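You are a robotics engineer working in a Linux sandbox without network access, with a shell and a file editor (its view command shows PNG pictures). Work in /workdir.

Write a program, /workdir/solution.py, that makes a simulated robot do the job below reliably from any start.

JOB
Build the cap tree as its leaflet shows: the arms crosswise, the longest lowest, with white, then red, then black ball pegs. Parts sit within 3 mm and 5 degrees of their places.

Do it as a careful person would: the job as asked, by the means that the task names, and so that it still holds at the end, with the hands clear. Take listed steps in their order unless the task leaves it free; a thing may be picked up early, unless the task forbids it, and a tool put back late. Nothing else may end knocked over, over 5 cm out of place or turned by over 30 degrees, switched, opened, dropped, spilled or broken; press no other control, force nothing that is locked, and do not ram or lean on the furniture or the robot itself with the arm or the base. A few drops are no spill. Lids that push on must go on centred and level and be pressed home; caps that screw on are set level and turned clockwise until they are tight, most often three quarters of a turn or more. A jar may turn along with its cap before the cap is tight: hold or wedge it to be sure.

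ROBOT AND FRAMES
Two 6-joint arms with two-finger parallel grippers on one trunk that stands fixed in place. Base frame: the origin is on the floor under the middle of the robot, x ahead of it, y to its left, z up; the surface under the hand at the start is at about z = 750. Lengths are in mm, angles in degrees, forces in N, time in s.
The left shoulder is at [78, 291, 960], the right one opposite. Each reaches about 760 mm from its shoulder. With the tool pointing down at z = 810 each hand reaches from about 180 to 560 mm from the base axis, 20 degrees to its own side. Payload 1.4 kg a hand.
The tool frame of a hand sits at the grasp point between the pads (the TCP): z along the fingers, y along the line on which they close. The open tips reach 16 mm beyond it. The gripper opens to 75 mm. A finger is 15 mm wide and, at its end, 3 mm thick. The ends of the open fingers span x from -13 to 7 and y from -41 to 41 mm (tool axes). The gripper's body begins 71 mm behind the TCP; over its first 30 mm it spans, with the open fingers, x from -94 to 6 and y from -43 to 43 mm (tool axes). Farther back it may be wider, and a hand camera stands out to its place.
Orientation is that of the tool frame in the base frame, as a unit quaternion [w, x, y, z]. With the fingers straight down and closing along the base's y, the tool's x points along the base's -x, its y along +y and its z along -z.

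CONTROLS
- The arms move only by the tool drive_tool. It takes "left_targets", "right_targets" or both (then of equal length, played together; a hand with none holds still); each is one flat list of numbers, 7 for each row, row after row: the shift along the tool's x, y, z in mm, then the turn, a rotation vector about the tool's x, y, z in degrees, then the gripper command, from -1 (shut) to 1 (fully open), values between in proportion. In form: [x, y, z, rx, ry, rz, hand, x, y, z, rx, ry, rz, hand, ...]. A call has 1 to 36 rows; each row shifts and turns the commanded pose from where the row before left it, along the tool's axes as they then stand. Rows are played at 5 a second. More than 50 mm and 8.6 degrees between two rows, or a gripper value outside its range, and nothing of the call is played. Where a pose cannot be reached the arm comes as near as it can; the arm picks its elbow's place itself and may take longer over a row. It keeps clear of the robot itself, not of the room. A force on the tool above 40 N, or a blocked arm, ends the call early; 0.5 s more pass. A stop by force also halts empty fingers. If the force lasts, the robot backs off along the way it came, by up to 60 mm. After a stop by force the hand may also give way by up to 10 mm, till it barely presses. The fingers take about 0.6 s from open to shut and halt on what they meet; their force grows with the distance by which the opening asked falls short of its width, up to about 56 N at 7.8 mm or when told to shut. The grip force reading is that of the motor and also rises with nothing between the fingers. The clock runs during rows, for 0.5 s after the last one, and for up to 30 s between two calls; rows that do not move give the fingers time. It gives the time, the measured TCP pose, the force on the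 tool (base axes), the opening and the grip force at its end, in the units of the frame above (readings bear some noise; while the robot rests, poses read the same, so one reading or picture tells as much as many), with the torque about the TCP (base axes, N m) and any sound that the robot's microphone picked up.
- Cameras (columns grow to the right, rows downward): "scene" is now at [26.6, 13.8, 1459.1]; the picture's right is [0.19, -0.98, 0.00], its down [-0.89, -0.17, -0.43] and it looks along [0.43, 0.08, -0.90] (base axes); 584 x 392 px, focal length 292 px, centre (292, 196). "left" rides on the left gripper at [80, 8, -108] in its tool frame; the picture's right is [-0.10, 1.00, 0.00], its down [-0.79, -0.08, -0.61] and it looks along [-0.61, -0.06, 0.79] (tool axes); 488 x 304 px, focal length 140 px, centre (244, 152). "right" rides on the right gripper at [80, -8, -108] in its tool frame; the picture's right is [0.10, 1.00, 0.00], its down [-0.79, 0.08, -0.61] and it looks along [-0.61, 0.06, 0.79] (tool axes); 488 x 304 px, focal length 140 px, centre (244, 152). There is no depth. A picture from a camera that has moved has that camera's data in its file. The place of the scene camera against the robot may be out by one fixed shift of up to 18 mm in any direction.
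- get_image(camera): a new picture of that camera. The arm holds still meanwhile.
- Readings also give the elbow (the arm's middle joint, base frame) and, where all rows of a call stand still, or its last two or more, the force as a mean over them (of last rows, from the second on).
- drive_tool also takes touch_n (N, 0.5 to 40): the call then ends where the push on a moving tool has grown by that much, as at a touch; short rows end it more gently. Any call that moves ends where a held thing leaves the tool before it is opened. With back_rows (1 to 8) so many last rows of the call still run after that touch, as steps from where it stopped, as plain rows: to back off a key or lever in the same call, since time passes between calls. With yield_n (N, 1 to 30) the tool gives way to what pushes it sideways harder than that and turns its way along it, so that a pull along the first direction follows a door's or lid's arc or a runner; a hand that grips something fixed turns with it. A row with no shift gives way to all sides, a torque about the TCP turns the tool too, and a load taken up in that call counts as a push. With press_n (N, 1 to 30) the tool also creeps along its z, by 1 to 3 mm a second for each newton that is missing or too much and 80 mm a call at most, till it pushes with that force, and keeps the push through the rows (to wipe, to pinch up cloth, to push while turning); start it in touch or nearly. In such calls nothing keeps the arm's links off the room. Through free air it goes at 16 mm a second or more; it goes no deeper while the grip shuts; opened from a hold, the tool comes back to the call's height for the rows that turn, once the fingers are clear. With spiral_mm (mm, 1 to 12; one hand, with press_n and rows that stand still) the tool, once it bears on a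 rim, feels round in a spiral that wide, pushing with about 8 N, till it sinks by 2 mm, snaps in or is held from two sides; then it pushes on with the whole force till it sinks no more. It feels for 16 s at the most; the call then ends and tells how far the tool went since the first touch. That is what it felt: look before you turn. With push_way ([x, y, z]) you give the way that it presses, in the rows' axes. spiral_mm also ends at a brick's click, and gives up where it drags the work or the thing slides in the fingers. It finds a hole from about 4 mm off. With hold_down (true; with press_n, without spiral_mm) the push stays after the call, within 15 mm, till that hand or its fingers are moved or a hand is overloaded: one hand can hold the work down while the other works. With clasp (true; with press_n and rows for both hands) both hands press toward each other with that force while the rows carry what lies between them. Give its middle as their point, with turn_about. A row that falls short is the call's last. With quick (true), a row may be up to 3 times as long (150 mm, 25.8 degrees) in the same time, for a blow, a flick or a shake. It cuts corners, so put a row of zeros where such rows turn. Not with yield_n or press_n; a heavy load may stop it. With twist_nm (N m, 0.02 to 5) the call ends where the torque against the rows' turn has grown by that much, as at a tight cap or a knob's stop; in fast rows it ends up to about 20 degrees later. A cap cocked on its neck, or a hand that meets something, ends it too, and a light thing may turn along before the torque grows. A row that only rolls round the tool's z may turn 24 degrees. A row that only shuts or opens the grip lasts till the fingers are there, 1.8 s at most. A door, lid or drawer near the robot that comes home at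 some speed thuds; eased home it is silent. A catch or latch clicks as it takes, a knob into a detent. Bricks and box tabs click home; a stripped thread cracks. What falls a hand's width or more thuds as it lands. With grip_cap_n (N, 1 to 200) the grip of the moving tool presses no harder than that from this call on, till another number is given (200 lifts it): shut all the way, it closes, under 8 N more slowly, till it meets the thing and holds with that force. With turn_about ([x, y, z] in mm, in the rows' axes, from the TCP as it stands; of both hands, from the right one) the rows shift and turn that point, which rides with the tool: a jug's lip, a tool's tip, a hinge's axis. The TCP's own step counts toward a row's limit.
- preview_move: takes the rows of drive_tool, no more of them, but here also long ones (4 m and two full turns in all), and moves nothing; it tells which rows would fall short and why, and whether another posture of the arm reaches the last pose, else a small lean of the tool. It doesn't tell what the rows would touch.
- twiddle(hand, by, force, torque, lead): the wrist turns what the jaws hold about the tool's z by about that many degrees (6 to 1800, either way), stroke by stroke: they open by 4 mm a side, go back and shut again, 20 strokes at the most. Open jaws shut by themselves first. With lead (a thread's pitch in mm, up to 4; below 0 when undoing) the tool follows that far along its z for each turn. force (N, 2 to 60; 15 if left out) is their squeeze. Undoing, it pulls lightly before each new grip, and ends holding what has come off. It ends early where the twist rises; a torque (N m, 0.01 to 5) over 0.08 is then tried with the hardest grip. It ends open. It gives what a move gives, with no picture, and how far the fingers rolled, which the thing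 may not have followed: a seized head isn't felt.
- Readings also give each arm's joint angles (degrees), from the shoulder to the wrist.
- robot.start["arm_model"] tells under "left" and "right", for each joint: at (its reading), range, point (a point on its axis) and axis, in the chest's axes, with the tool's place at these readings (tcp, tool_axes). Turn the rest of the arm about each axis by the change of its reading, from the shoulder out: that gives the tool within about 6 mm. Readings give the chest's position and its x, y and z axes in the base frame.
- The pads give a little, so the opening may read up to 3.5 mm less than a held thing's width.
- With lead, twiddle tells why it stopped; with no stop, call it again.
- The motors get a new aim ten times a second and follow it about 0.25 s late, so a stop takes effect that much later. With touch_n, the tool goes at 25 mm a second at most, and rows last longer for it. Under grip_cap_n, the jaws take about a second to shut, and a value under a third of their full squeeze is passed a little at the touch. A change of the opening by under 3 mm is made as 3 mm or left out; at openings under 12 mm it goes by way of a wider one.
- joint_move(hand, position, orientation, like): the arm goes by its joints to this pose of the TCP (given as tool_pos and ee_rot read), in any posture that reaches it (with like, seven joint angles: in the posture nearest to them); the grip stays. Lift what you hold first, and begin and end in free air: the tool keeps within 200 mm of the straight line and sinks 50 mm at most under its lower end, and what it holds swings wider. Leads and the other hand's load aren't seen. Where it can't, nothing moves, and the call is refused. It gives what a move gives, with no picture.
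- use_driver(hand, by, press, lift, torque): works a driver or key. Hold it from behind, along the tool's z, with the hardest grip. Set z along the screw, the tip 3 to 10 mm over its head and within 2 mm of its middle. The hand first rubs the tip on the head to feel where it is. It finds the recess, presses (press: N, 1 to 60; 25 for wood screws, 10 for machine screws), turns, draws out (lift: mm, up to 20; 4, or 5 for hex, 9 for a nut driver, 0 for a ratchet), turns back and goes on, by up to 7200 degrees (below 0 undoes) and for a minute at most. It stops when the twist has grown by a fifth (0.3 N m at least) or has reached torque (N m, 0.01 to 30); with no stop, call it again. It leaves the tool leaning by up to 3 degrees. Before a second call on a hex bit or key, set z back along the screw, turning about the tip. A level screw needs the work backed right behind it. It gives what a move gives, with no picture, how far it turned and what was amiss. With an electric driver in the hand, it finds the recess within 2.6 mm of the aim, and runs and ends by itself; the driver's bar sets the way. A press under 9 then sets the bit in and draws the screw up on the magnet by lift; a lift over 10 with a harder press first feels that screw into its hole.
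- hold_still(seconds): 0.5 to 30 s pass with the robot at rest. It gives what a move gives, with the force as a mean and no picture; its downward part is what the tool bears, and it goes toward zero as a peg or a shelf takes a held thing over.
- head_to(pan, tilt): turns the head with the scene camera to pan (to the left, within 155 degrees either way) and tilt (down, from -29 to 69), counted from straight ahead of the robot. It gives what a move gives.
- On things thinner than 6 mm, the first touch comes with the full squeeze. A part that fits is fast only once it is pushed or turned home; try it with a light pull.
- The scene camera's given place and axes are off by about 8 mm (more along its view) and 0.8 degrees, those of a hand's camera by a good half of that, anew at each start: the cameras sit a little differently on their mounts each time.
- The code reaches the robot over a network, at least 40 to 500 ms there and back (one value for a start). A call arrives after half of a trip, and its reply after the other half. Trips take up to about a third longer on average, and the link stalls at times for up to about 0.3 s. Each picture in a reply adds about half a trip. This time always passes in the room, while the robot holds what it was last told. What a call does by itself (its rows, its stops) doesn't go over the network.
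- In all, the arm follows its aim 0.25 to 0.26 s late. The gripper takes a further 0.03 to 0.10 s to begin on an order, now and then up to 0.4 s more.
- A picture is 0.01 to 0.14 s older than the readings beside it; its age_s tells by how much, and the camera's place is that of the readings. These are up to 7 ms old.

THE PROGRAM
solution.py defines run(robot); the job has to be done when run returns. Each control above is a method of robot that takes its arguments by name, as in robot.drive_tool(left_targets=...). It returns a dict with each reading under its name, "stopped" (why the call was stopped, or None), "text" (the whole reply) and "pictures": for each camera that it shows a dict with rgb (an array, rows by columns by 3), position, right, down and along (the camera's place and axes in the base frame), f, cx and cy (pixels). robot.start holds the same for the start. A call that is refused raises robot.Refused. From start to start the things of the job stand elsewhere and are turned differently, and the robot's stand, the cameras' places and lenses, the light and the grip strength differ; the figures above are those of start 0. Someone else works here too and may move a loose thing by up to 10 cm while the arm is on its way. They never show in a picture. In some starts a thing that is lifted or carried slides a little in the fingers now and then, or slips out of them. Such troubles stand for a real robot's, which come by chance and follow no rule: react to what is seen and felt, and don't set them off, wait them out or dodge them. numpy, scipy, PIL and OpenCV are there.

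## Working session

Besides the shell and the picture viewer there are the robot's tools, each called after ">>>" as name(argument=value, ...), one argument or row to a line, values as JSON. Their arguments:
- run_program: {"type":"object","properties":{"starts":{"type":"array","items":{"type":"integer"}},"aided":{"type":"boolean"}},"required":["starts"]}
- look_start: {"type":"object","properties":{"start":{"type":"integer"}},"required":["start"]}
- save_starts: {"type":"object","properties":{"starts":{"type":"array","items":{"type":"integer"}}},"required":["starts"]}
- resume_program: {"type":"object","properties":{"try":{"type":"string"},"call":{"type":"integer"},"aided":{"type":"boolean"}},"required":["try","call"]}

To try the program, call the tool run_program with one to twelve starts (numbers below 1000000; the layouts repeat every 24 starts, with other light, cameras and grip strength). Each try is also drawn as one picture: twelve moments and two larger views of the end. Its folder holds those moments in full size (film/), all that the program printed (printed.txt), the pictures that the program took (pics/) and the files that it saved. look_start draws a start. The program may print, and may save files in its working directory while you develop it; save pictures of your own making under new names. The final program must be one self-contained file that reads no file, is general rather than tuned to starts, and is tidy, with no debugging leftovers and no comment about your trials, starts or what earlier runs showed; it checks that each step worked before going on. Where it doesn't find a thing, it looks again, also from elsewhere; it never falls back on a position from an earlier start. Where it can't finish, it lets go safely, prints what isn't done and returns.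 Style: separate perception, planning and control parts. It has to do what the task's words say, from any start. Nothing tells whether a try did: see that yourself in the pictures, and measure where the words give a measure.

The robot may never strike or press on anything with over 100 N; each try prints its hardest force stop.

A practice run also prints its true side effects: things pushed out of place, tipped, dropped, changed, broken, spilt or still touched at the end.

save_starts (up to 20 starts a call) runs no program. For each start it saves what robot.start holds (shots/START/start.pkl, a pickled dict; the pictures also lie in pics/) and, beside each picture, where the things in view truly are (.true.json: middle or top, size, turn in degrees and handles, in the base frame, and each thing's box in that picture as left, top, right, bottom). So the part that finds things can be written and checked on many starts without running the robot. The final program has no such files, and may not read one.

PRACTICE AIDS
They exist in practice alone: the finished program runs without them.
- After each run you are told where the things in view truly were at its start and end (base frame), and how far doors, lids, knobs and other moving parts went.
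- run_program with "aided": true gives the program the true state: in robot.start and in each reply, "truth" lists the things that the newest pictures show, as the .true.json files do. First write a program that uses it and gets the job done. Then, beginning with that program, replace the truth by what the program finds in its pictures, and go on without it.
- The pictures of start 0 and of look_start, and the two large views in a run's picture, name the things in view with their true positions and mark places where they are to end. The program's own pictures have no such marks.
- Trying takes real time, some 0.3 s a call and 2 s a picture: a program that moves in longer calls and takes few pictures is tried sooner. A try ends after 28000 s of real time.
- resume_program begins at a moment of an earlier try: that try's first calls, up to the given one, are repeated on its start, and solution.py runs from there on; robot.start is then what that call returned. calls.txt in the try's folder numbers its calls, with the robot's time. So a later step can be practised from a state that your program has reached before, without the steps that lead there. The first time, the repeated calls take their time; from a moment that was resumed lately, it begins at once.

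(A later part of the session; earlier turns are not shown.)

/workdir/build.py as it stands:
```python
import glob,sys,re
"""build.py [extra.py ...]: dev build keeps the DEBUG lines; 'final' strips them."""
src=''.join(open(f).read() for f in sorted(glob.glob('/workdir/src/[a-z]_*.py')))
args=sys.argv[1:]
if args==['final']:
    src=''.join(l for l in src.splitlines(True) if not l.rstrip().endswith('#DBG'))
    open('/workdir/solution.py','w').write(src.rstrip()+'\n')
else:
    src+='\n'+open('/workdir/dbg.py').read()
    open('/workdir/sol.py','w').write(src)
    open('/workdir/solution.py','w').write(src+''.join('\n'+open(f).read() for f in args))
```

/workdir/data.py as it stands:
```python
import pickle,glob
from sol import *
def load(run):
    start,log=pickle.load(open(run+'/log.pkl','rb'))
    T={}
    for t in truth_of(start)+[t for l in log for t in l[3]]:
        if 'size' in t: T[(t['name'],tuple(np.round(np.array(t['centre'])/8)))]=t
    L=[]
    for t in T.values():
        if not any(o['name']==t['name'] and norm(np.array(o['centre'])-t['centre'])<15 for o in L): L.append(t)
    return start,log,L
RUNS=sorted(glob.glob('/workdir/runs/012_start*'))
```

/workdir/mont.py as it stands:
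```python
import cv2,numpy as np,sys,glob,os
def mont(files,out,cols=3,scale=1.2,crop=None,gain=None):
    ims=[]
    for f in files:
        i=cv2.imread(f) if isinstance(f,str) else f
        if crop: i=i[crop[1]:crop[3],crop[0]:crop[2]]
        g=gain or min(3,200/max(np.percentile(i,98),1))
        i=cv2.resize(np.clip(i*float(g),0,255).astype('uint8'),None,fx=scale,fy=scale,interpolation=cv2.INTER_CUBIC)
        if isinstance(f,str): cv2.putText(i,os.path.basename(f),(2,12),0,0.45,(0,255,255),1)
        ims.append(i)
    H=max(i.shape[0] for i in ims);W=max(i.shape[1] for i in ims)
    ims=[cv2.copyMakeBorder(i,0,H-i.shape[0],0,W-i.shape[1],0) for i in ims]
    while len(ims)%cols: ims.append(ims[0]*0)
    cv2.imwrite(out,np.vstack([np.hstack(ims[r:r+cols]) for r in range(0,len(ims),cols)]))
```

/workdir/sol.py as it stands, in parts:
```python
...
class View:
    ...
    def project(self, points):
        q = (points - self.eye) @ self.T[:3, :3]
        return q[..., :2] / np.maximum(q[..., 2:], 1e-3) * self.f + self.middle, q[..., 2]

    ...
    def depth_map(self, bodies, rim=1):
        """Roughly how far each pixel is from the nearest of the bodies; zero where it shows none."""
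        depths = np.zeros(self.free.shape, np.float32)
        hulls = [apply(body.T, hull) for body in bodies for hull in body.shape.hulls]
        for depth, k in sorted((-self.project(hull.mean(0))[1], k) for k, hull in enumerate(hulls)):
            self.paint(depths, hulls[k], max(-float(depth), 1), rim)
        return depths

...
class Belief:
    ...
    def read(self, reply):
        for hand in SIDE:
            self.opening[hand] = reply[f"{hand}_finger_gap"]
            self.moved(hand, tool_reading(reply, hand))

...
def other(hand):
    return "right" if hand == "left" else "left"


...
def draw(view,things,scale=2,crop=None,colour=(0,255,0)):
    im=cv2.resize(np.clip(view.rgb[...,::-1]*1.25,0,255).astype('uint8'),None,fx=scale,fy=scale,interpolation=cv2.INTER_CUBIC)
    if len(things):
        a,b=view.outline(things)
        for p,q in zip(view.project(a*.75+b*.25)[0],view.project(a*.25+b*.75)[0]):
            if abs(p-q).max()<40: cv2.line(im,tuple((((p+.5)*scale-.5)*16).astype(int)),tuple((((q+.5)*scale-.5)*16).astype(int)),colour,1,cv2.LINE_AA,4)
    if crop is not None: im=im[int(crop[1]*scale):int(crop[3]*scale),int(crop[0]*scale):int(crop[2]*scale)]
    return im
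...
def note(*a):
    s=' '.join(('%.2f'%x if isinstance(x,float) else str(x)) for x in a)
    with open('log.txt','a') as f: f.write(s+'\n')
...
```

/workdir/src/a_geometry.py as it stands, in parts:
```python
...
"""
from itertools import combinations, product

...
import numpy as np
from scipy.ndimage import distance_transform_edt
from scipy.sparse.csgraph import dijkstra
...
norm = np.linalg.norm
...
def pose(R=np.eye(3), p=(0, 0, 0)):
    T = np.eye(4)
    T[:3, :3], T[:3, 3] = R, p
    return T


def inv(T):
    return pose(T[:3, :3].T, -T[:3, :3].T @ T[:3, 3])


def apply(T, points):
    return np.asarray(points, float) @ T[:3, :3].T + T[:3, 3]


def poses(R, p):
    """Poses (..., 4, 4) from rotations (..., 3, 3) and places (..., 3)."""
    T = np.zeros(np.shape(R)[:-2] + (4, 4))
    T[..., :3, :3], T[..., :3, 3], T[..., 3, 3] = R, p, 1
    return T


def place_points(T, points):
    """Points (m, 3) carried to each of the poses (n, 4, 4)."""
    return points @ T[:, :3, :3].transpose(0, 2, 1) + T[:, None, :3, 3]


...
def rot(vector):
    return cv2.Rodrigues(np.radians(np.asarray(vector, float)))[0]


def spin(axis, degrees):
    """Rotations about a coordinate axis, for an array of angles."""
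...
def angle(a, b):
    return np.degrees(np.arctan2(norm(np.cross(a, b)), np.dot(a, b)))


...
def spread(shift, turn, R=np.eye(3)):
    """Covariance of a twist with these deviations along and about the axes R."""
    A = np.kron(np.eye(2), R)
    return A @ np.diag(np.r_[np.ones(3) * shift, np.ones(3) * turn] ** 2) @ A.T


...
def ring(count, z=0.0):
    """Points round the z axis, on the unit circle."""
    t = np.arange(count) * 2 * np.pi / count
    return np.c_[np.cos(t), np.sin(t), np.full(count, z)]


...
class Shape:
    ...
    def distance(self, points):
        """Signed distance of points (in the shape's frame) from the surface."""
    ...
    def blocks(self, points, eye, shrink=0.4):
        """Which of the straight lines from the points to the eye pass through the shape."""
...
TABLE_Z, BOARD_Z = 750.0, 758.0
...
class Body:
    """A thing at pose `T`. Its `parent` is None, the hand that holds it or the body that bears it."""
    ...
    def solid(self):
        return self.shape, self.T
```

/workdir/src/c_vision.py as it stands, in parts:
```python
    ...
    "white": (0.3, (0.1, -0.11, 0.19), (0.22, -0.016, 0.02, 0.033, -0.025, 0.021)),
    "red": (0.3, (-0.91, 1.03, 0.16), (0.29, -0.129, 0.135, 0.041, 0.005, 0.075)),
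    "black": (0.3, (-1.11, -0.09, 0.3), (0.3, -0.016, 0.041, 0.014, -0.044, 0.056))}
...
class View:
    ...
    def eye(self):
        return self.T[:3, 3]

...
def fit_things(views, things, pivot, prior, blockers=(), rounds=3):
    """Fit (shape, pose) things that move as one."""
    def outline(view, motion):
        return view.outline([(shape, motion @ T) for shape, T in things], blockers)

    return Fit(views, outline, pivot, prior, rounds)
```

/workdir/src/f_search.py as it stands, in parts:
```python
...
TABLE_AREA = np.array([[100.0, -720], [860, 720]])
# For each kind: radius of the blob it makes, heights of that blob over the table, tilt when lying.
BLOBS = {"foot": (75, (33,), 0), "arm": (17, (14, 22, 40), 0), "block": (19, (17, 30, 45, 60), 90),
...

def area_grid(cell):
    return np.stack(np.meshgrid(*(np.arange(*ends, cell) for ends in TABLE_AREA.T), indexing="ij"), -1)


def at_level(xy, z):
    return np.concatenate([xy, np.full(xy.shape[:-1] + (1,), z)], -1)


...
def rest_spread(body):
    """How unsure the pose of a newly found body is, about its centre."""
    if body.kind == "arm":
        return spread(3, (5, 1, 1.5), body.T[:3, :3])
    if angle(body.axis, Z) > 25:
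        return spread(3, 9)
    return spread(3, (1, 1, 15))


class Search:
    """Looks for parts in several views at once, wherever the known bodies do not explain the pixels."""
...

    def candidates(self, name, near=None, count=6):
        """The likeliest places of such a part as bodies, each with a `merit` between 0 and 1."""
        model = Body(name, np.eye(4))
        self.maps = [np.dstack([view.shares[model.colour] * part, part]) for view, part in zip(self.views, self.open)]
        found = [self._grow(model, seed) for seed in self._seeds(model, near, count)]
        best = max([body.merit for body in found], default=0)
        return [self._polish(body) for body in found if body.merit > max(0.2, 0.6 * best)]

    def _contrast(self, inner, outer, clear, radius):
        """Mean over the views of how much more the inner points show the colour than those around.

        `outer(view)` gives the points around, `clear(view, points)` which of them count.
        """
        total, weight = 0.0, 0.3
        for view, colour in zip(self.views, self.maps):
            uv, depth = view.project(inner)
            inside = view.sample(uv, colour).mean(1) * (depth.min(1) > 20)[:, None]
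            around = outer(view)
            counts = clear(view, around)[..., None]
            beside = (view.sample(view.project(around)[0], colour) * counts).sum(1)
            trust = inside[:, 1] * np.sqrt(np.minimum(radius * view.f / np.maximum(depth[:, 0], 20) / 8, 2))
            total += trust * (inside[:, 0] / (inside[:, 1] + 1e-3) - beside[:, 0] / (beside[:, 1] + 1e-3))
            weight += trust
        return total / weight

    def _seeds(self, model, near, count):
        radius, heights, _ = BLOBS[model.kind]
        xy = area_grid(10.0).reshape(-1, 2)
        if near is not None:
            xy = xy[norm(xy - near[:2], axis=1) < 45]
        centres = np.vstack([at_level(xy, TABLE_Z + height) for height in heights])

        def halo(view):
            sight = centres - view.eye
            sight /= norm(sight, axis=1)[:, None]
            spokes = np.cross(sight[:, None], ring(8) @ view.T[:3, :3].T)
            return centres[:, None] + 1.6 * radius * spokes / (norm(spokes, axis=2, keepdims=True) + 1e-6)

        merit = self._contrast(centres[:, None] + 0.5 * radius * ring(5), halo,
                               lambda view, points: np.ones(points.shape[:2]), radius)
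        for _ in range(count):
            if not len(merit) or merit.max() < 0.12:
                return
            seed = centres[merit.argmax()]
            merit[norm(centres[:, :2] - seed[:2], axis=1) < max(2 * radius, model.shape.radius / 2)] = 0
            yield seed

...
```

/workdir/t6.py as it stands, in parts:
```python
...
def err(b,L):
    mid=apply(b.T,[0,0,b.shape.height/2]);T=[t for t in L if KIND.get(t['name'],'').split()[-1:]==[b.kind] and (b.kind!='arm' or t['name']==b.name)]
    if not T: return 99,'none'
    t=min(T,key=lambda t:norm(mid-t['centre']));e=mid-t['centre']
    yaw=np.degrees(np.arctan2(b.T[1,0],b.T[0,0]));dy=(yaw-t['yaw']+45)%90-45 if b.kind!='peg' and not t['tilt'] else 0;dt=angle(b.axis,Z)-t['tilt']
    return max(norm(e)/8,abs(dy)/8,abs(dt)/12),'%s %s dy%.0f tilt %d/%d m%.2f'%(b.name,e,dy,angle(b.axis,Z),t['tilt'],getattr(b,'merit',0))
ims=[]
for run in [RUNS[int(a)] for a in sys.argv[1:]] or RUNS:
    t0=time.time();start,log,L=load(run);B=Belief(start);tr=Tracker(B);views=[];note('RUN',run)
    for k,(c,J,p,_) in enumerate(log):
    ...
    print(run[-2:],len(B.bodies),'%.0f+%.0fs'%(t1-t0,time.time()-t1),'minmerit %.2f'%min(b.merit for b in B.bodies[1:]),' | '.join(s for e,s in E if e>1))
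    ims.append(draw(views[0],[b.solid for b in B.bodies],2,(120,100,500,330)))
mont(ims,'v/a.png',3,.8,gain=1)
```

```bash
cd /workdir && python3 - <<'E'
s=open('src/c_vision.py').read()
s=s.replace('"red": (0.3, (-0.91, 1.03, 0.16), (0.29, -0.129, 0.135, 0.041, 0.005, 0.075))','"red": (0.6, (-0.8, 0.9, 0.15), (0.3, -0.13, 0.22, 0.04, 0, 0.09))')
open('src/c_vision.py','w').write(s)
s=open('src/f_search.py').read()
a=s.index('# For each kind');b=s.index('def area_grid')
s=s[:a]+'''# For each kind: the radius of the blob that it makes, that blob's heights over the table, how far
# the part's middle may be from the blob (own axes), and the part's tilt when it lies.
BLOBS = {"foot": (75, (33,), (8, 8, 0), 0), "arm": (17, (15,), (110, 0, 0), 0),
         "block": (19, (17, 30, 45, 60), (0, 0, 22), 90), "top": (22, (24, 36, 50, 64), (0, 0, 16), 82),
         "peg": (18, (19, 30, 42, 54), (0, 0, 0), 73)}


'''+s[b:]
s=s.replace("return spread(3, (5, 1, 1.5), body.T[:3, :3])","return spread(4, (4, 1, 1), body.T[:3, :3])")
a=s.index('    def candidates(');b=s.index('    def _contrast')
s=s[:a]+'''    def candidates(self, name, near=None):
        """The likeliest places of such a part as bodies, each with a `merit` between 0 and 1."""
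        model = Body(name, np.eye(4))
        self.maps = [np.dstack([view.shares[model.colour] * part, part]) for view, part in zip(self.views, self.open)]
        seeds = list(islice(self._seeds(model, near), 12)) if near is None else list(islice(self._seeds(model, near), 2)) * 3
        found, best = [], 0.0
        for seed in seeds:
            merit, T = self._grow(model, seed, 0.7 * best)
            found.append((merit, T))
            best = max(best, merit)
        return [self._polish(Body(name, T), merit) for merit, T in found if merit > max(0.25, 0.7 * best)]

'''+s[b:]
a=s.index('    def _seeds(');
s=s[:a]+'''    def _seeds(self, model, near):
        """Places where the views agree on a blob of the part's colour, the clearest first."""
        radius, heights = BLOBS[model.kind][:2]
        xy = area_grid(10.0).reshape(-1, 2)
        if near is not None:
            xy = xy[norm(xy - near[:2], axis=1) < 45]
        centres = np.vstack([at_level(xy, TABLE_Z + height) for height in heights])

        def halo(view):
            spokes = np.cross((centres - view.eye)[:, None], ring(8) @ view.T[:3, :3].T)
            return centres[:, None] + 1.6 * radius * spokes / (norm(spokes, axis=2, keepdims=True) + 1e-6)

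        merit = self._contrast(centres[:, None] + 0.5 * radius * ring(5), halo,
                               lambda view, points: np.ones(points.shape[:2]), radius)
        while merit.max(initial=0) > 0.15:
            seed = centres[merit.argmax()]
            merit[norm(centres[:, :2] - seed[:2], axis=1) < 2.2 * radius] = 0
            yield seed

    def _rate(self, model, T):
        """How well the part at each of the poses covers a blob of its colour."""
        shape = model.shape
        some = np.linspace(0, len(shape.skin) - 1, 70).astype(int)
        shell = (shape.skin + 7 * shape.normals)[some]

        def off_the_outline(view, _):
            eyes = np.repeat(((view.eye - T[:, :3, 3])[:, None] @ T[:, :3, :3])[:, 0], len(shell), 0)
            far = 2 * np.tile(shell, (len(T), 1)) - eyes
            return ~shape.blocks(far, eyes, -2).reshape(len(T), -1)

        merit = self._contrast(place_points(T, (shape.skin - 1.5 * shape.normals)[some]),
                               lambda view: place_points(T, shell), off_the_outline, BLOBS[model.kind][0])
        lowest = place_points(T, np.vstack(shape.hulls))[..., 2].min(1) - TABLE_Z
        return merit - np.maximum(-2 - lowest, 0) / 40 - np.maximum(lowest - 12, 0) / 200

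    def _grow(self, model, seed, hopeless):
        """The best pose near a seed and its merit, by breeding guesses."""
        rng, n, middle = self.rng, 240, model.shape.centre
        _, _, core, lying = BLOBS[model.kind]
        rise = np.array([1, 1, len(self.views) > 1])
        R = (spin(2, rng.random(n) * 360) @ spin(1, rng.choice([0, 1, 1, 0.7], n) * lying)
             @ spin(2, rng.choice([0, 0, 30, 60], n)* (lying > 0)))
        centres = seed + (R @ (rng.uniform(-1, 1, (n, 3)) * core)[..., None])[..., 0] + rng.normal(size=(n, 3)) * 3 * rise
        if not lying:
            centres[:, 2] = BOARD_Z + middle[2]
        merit = self._rate(model, poses(R, centres - R @ middle))
        for scale in (1.0, 0.8, 0.6, 0.45, 0.3, 0.2):
            parents = np.argsort(-merit)[:10]
            if scale < 1 and merit.max() < hopeless * (1 - scale / 3):
                break
            k = np.repeat(parents, 9)
            tilted = R[k, 2, 2] < 0.99
            turn = rng.normal(size=(len(k), 3)) * scale * 700 / model.shape.radius * np.c_[tilted, tilted, 1 + 0 * k] / 1.5
            half_turn = spin(2, 180.0 * (tilted & (rng.random(len(k)) < 0.1)))
            step = (R[k] @ (rng.normal(size=(len(k), 3)) * (4 + np.array(core) / 4) * scale)[..., None])[..., 0]
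            R = np.vstack([R[parents], half_turn @ Rotation.from_rotvec(turn, degrees=True).as_matrix() @ R[k]])
            centres = np.vstack([centres[parents], centres[k] + step * rise])
            merit = np.r_[merit[parents], self._rate(model, poses(R, centres - R @ middle)[len(parents):])]
        return merit.max(), poses(R, centres - R @ middle)[merit.argmax()]

    def _polish(self, body, colour_merit):
        """Fit a candidate to the edges; one with a square section from several turns."""
        blockers, fits = [other.solid for other in self.known], []
        for turn in (0, 22, 45, 67) if body.kind in ("foot", "block", "top") else (0,):
            T = body.T @ pose(rot(turn * Z))
            fit = fit_things(self.views, [(body.shape, T)], body.centre, rest_spread(body), blockers)
            fits.append((fit.score, fit.quality, fit.motion @ T))
        score, quality, T = max(fits, key=lambda f: f[0])
        body = Body(body.name, T)
        body.merit, body.score = (colour_merit + quality) / 2, score * colour_merit
        body.detail = (colour_merit, quality, score)  #DBG
        return body


def overlap(a, b):
    return "board" not in (a.kind, b.kind) and a.shape.distance(apply(inv(a.T) @ b.T, b.shape.skin)).min() < -5


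def rank_parts(views, known, names, near=None):
    """Candidates for the named parts, no two in one place, the clearest first."""
    search, kept = Search(views, known), []
    candidates = [body for name in sorted(set(names)) for body in search.candidates(name, near)]
    for body in sorted(candidates, key=lambda b: -b.score):
        if not any(overlap(body, other) for other in kept + search.known):
            kept.append(body)
    kept.sort(key=lambda b: -b.merit)
    note("   cands", *["%s(%d,%d,%d t%d) %.2f %.2f %d;" % (c.name, *c.centre, angle(c.axis, Z), *c.detail) for c in kept])  #DBG
    return kept


def find_parts(views, known, names, least=0.4):
    """Bodies for as many of the named parts as the views show."""
    names, found = list(names), []
    while names:
        candidates, before = rank_parts(views, known + found, names), len(found)
        for body in candidates:
            if body.merit > max(least, candidates[0].merit - 0.15) and body.name in names:
                names.remove(body.name)
                found.append(body)
        if len(found) == before:
            break
    return found

'''
open('src/f_search.py','w').write(s)
s=open('src/a_geometry.py').read()
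s=s.replace("from itertools import combinations, product","from itertools import islice, product")
open('src/a_geometry.py','w').write(s)
s=open('t6.py').read()
s=s.replace("e=mid-t['centre']","e=mid-t['centre']-OFF").replace("    E=[err","    OFF=0;OFF=np.r_[(bd.T[:3,3]-[t for t in L if t['name']=='cap tree board'][0]['centre'])[:2],0]\n    E=[err").replace("t0=time.time();start,log,L=load(run);","t0=time.time();start,log,L=load(run);L.append(dict(name='cap tree board',centre=[465,70,761],size=0,yaw=-90,tilt=0,foot_top_z=[750,773]));")
open('t6.py','w').write(s)
E
python3 build.py; rm -f log.txt; export OMP_NUM_THREADS=1; (python3 t6.py 0 1 2 3 4 5 > o1.txt &  python3 t6.py 6 7 8 9 10 11 > o2.txt; wait); cat o1.txt o2.txt
```

```text
24 14 3+6s minmerit 0.64 
26 14 2+8s minmerit 0.57 
28 14 2+7s minmerit 0.59 short arm [-57.9  65.1   2.2] dy-1 tilt 5/0 m0.72
29 14 2+8s minmerit 0.62 medium arm [ -59.4 -153.     9.2] dy-3 tilt 8/0 m0.73 | short arm [-61.5  64.9   0.2] dy-0 tilt 5/0 m0.71
34 14 3+8s minmerit 0.67 medium arm [  45.8 -105.9    3. ] dy0 tilt 2/10 m0.69 | black peg [ 9.2  1.8 -0.4] dy0 tilt 69/73 m0.67 | black peg [  7.5 -10.9   2.2] dy0 tilt 44/0 m0.72
36 14 2+7s minmerit 0.69 medium arm [ 14.7 -90.2   1.4] dy-18 tilt 7/0 m0.71 | short arm [-39.9  64.9   1.8] dy1 tilt 2/0 m0.70
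38 14 3+7s minmerit 0.68 
39 14 3+9s minmerit 0.52 
41 14 2+8s minmerit 0.65 medium arm [ -78.3 -106.4   -0.4] dy0 tilt 9/10 m0.71 | black peg [3.  0.3 1.2] dy0 tilt 20/0 m0.66
43 14 2+6s minmerit 0.66 medium arm [ -93.1 -199.3    2.4] dy0 tilt 0/10 m0.73 | white peg [ 3.1 -9.2  4.6] dy0 tilt 49/0 m0.66
44 14 3+6s minmerit 0.66 
46 14 3+12s minmerit 0.66 black peg [-10.3   1.7   0.4] dy0 tilt 76/73 m0.66
```

```bash
cd /workdir && rm log.txt; python3 t6.py 2 4 9; grep -E "arm" log.txt | cut -c1-600
```

```text
28 14 2+7s minmerit 0.59 short arm [-57.9  65.1   2.2] dy-1 tilt 5/0 m0.72
34 14 2+7s minmerit 0.67 medium arm [  45.8 -105.9    3. ] dy0 tilt 2/10 m0.69 | black peg [ 9.2  1.8 -0.4] dy0 tilt 69/73 m0.67 | black peg [  7.5 -10.9   2.2] dy0 tilt 44/0 m0.72
43 14 2+5s minmerit 0.66 medium arm [ -93.1 -199.3    2.4] dy0 tilt 0/10 m0.73 | white peg [ 3.1 -9.2  4.6] dy0 tilt 49/0 m0.66
   cands medium arm(444,364,763 t2) 0.60 0.89 24; foot(374,53,817 t0) 0.79 0.70 30; long arm(454,270,765 t5) 0.61 0.85 35; long arm(454,270,765 t5) 0.61 0.85 35; long arm(455,270,765 t5) 0.61 0.85 35; medium arm(444,363,764 t3) 0.61 0.85 25; long arm(455,270,765 t5) 0.61 0.84 35; long arm(455,270,765 t5) 0.61 0.84 35; medium arm(443,363,764 t3) 0.61 0.83 25; short arm(394,271,765 t5) 0.61 0.83 24; short arm(455,205,765 t6) 0.62 0.78 21; short arm(456,205,765 t6) 0.61 0.78 20; short arm(456,205,765 t6) 0.61 0.78 20; short arm(460,367,763 t1) 0.60 0.74 13; short arm(460,367,763 t1) 0.60 0.74 13;
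   cands short arm(417,118,766 t3) 0.66 0.83 25; foot(375,-43,820 t0) 0.80 0.69 29; short arm(417,118,766 t3) 0.66 0.83 26; short arm(417,118,766 t3) 0.66 0.81 25; short arm(417,118,766 t3) 0.66 0.81 25; long arm(417,183,767 t6) 0.67 0.79 33; long arm(417,183,767 t6) 0.67 0.79 33; long arm(417,183,767 t6) 0.67 0.79 33; medium arm(386,183,768 t6) 0.65 0.73 24; medium arm(337,291,761 t10) 0.52 0.86 27; medium arm(337,291,761 t10) 0.52 0.85 27; medium arm(337,291,761 t10) 0.52 0.84 25; medium arm(334,289,765 t11) 0.52 0.84 27; medium arm(337,291,761 t10) 0.52 0.84 24; medium arm(384,183,766 t6) 0
   cands long arm(267,66,766 t5) 0.68 0.90 57; long arm(267,66,766 t5) 0.68 0.89 56; long arm(267,66,766 t5) 0.68 0.89 55; long arm(267,66,766 t5) 0.67 0.89 55; long arm(267,66,766 t5) 0.67 0.89 55; long arm(267,66,766 t5) 0.67 0.89 55; foot(429,-17,819 t0) 0.79 0.72 31; medium arm(267,95,765 t5) 0.64 0.81 39; medium arm(267,95,765 t5) 0.63 0.82 39; short arm(445,161,766 t0) 0.59 0.85 29; short arm(445,161,766 t0) 0.59 0.84 29; short arm(445,161,766 t0) 0.59 0.84 29; medium arm(267,95,765 t5) 0.62 0.82 39; medium arm(361,297,763 t10) 0.55 0.88 32; medium arm(361,297,764 t10) 0.55 0.88 31; medi
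```

```bash
cd /workdir && python3 - <<'E'
s=open('src/f_search.py').read()
s=s.replace('''    return "board" not in (a.kind, b.kind) and a.shape.distance(apply(inv(a.T) @ b.T, b.shape.skin)).min() < -5
''','''    inner = apply(inv(b.T) @ a.T, a.shape.skin - 6 * a.shape.normals)
    return b.kind != "board" and (b.shape.distance(inner) < 0).mean() > 0.08
''')
open('src/f_search.py','w').write(s)
E
python3 build.py; rm -f log.txt; export OMP_NUM_THREADS=1; (python3 t6.py 0 1 2 3 4 5 > o1.txt &  python3 t6.py 6 7 8 9 10 11 > o2.txt; wait); cat o1.txt o2.txt
```

```text
24 14 2+5s minmerit 0.64 
26 14 2+8s minmerit 0.57 
28 14 2+7s minmerit 0.58 black peg [-253.2 -270.8   -2.1] dy0 tilt 72/73 m0.58
29 14 2+8s minmerit 0.63 white peg [ 6.6 10.3  3.6] dy0 tilt 51/73 m0.70
34 14 3+7s minmerit 0.68 
36 14 2+6s minmerit 0.66 
38 14 2+8s minmerit 0.68 
39 14 2+8s minmerit 0.55 
41 14 3+6s minmerit 0.65 
43 14 3+7s minmerit 0.64 white peg [ 5.3 -8.   6.3] dy0 tilt 54/0 m0.64
44 14 2+6s minmerit 0.66 black peg [-5.5  3.3  5.1] dy0 tilt 0/0 m0.69
46 14 2+12s minmerit 0.62 
```

View /workdir/v/a.png

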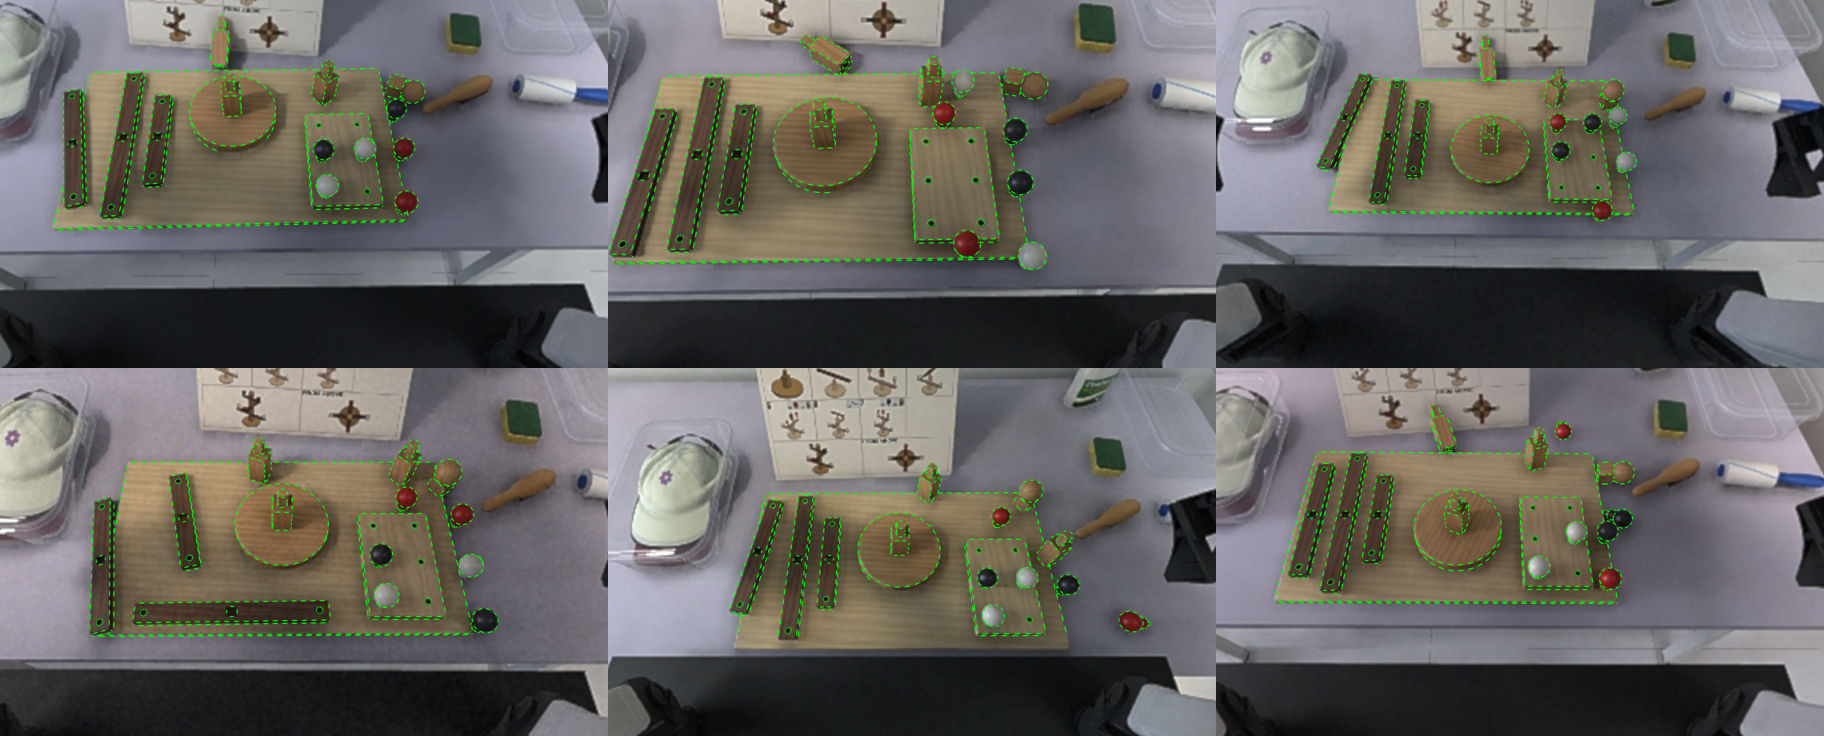

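```bash
cd /workdir && python3 - <<'E'
s=open('src/f_search.py').read()
s=s.replace('''        lowest = place_points(T, np.vstack(shape.hulls))[..., 2].min(1) - TABLE_Z
        return merit - np.maximum(-2 - lowest, 0) / 40 - np.maximum(lowest - 12, 0) / 200
''','''        corners = place_points(T, np.vstack(shape.hulls))
        lowest = corners[np.arange(len(T)), corners[..., 2].argmin(1)]
        height = lowest[:, 2] - TABLE_Z
        afloat = np.min([height] + [body.distance(lowest) for body in self.known], 0)
        return merit - np.maximum(-2 - height, 0) / 40 - np.clip(afloat - 2, 0, 20) / 80
''')
s+='''
class Clutter:
    """What else stands on the table: all that no view shows to be empty, grown from the table upward."""

    CELL, LAYERS = 8.0, 36

    def __init__(self):
        grid = area_grid(self.CELL)
        heights = TABLE_Z + self.CELL * (np.arange(self.LAYERS) + 0.5)
        self.cells = np.float32(np.stack([at_level(grid, z) for z in heights], 2))
        self.empty, self.seen = np.zeros((2,) + self.cells.shape[:3], bool)
        self.field = np.full(self.empty.shape, 200.0)

    def carve(self, views, bodies):
        board = next(body for body in bodies if body.kind == "board")
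        for view in views:
            bare = cv2.medianBlur(np.uint8(view.shares["table"] + view.shares["board"] > 0.3), 5)
            known = view.depth_map([body for body in bodies if body is not board], 5)
            bare = cv2.erode(bare | (known > 0), np.ones((3, 3), np.uint8))
            uv, depth = view.project(self.cells)
            inside = (depth > 40) & (uv > 0).all(-1) & (uv < view.free.shape[::-1]).all(-1)
            column, row = uv[inside].astype(int).T
            shown = (view.free[row, column] > 0) & ((known[row, column] == 0) | (depth[inside] < known[row, column]))
            self.seen[inside] |= shown
            self.empty[inside] |= shown & (bare[row, column] > 0)
        solid = self.seen & ~self.empty
        solid[..., 0] &= self.cells[:, :, 0, 0] > apply(board.T, board.shape.hulls[0])[:, 0].min()
        solid[..., 0] = cv2.morphologyEx(np.uint8(solid[..., 0]), cv2.MORPH_OPEN, np.ones((2, 2), np.uint8))
        for k in range(1, self.LAYERS):
            solid[..., k] &= solid[..., k - 1] | np.pad(solid[:-1, :, k - 1], ((1, 0), (0, 0)))
        if solid.any():
            self.field = self.CELL * np.where(solid, 0.5 - distance_transform_edt(solid), distance_transform_edt(~solid) - 0.5)

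    def distance(self, points):
        index = (points - self.cells[0, 0, 0]) / self.CELL
        inside = np.clip(index, 0, np.array(self.field.shape) - 1)
        return map_coordinates(self.field, np.moveaxis(inside, -1, 0), order=1) + self.CELL * norm(index - inside, axis=-1)

'''
open('src/f_search.py','w').write(s)
s=open('src/a_geometry.py').read()
s=s.replace("import distance_transform_edt","import distance_transform_edt, map_coordinates")
s=s.replace('''        return self.shape, self.T
''','''        return self.shape, self.T

    def distance(self, points):
        return self.shape.distance(apply(inv(self.T), points))
''')
open('src/a_geometry.py','w').write(s)
s=open('src/f_search.py').read()
s=s.replace('''    inner = apply(inv(b.T) @ a.T, a.shape.skin - 6 * a.shape.normals)
    return b.kind != "board" and (b.shape.distance(inner) < 0).mean() > 0.08
''','''    return b.kind != "board" and (b.distance(apply(a.T, a.shape.skin - 6 * a.shape.normals)) < 0).mean() > 0.08
''')
open('src/f_search.py','w').write(s)
s=open('t6.py').read()
s=s.replace("    ims.append(draw(views[0],[b.solid for b in B.bodies],2,(120,100,500,330)))\nmont(ims,'v/a.png',3,.8,gain=1)","""    t2=time.time();C=Clutter();C.carve(views,B.bodies);h=(C.field<0).sum(2)*8
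    im=cv2.applyColorMap(np.uint8(np.clip(np.sqrt(h/288)*255,0,255)),cv2.COLORMAP_TURBO)[::-1,::-1];im=cv2.resize(im,None,fx=3.4,fy=3.4,interpolation=0)
    for b in B.bodies:
        for H in b.shape.hulls:
            P=apply(b.T,H);uv=np.c_[720-P[:,1],860-P[:,0]]/8*3.4;cv2.polylines(im,[cv2.convexHull(np.int32(uv))],True,(255,255,255),1)
    ims.append(im);pickle.dump((B,C),open('v/state%s.pkl'%run[-2:],'wb'))
mont(ims,'v/a%s.png'%(sys.argv[1]),3,1,gain=1)""")
open('t6.py','w').write(s)
E
python3 build.py; rm -f log.txt; export OMP_NUM_THREADS=1; (python3 t6.py 0 1 2 3 4 5 > o1.txt &  python3 t6.py 6 7 8 9 10 11 > o2.txt; wait); cat o1.txt o2.txt; python3 -c "
from mont import *
mont(['v/a0.png','v/a6.png'],'v/a.png',1,1,gain=1)"
```

```text
24 14 2+6s minmerit 0.66 
26 14 3+8s minmerit 0.57 
28 14 2+7s minmerit 0.60 
29 14 2+7s minmerit 0.62 
34 14 3+6s minmerit 0.65 
36 14 2+5s minmerit 0.66 top [ 0.1 -0.8  0.2] dy-9 tilt 0/0 m0.70
38 14 2+6s minmerit 0.66 
39 14 2+8s minmerit 0.55 
41 14 2+5s minmerit 0.64 black peg [ 4.9 -3.9  3.5] dy0 tilt 42/0 m0.66 | black peg [ 4.9 -5.5  4.1] dy0 tilt 46/0 m0.65
43 14 2+6s minmerit 0.63 black peg [-2.  -7.1  2.4] dy0 tilt 35/0 m0.71
44 14 2+6s minmerit 0.66 
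46 14 2+11s minmerit 0.59 black peg [-21.2 738.6 -18.4] dy0 tilt 50/0 m0.59
```

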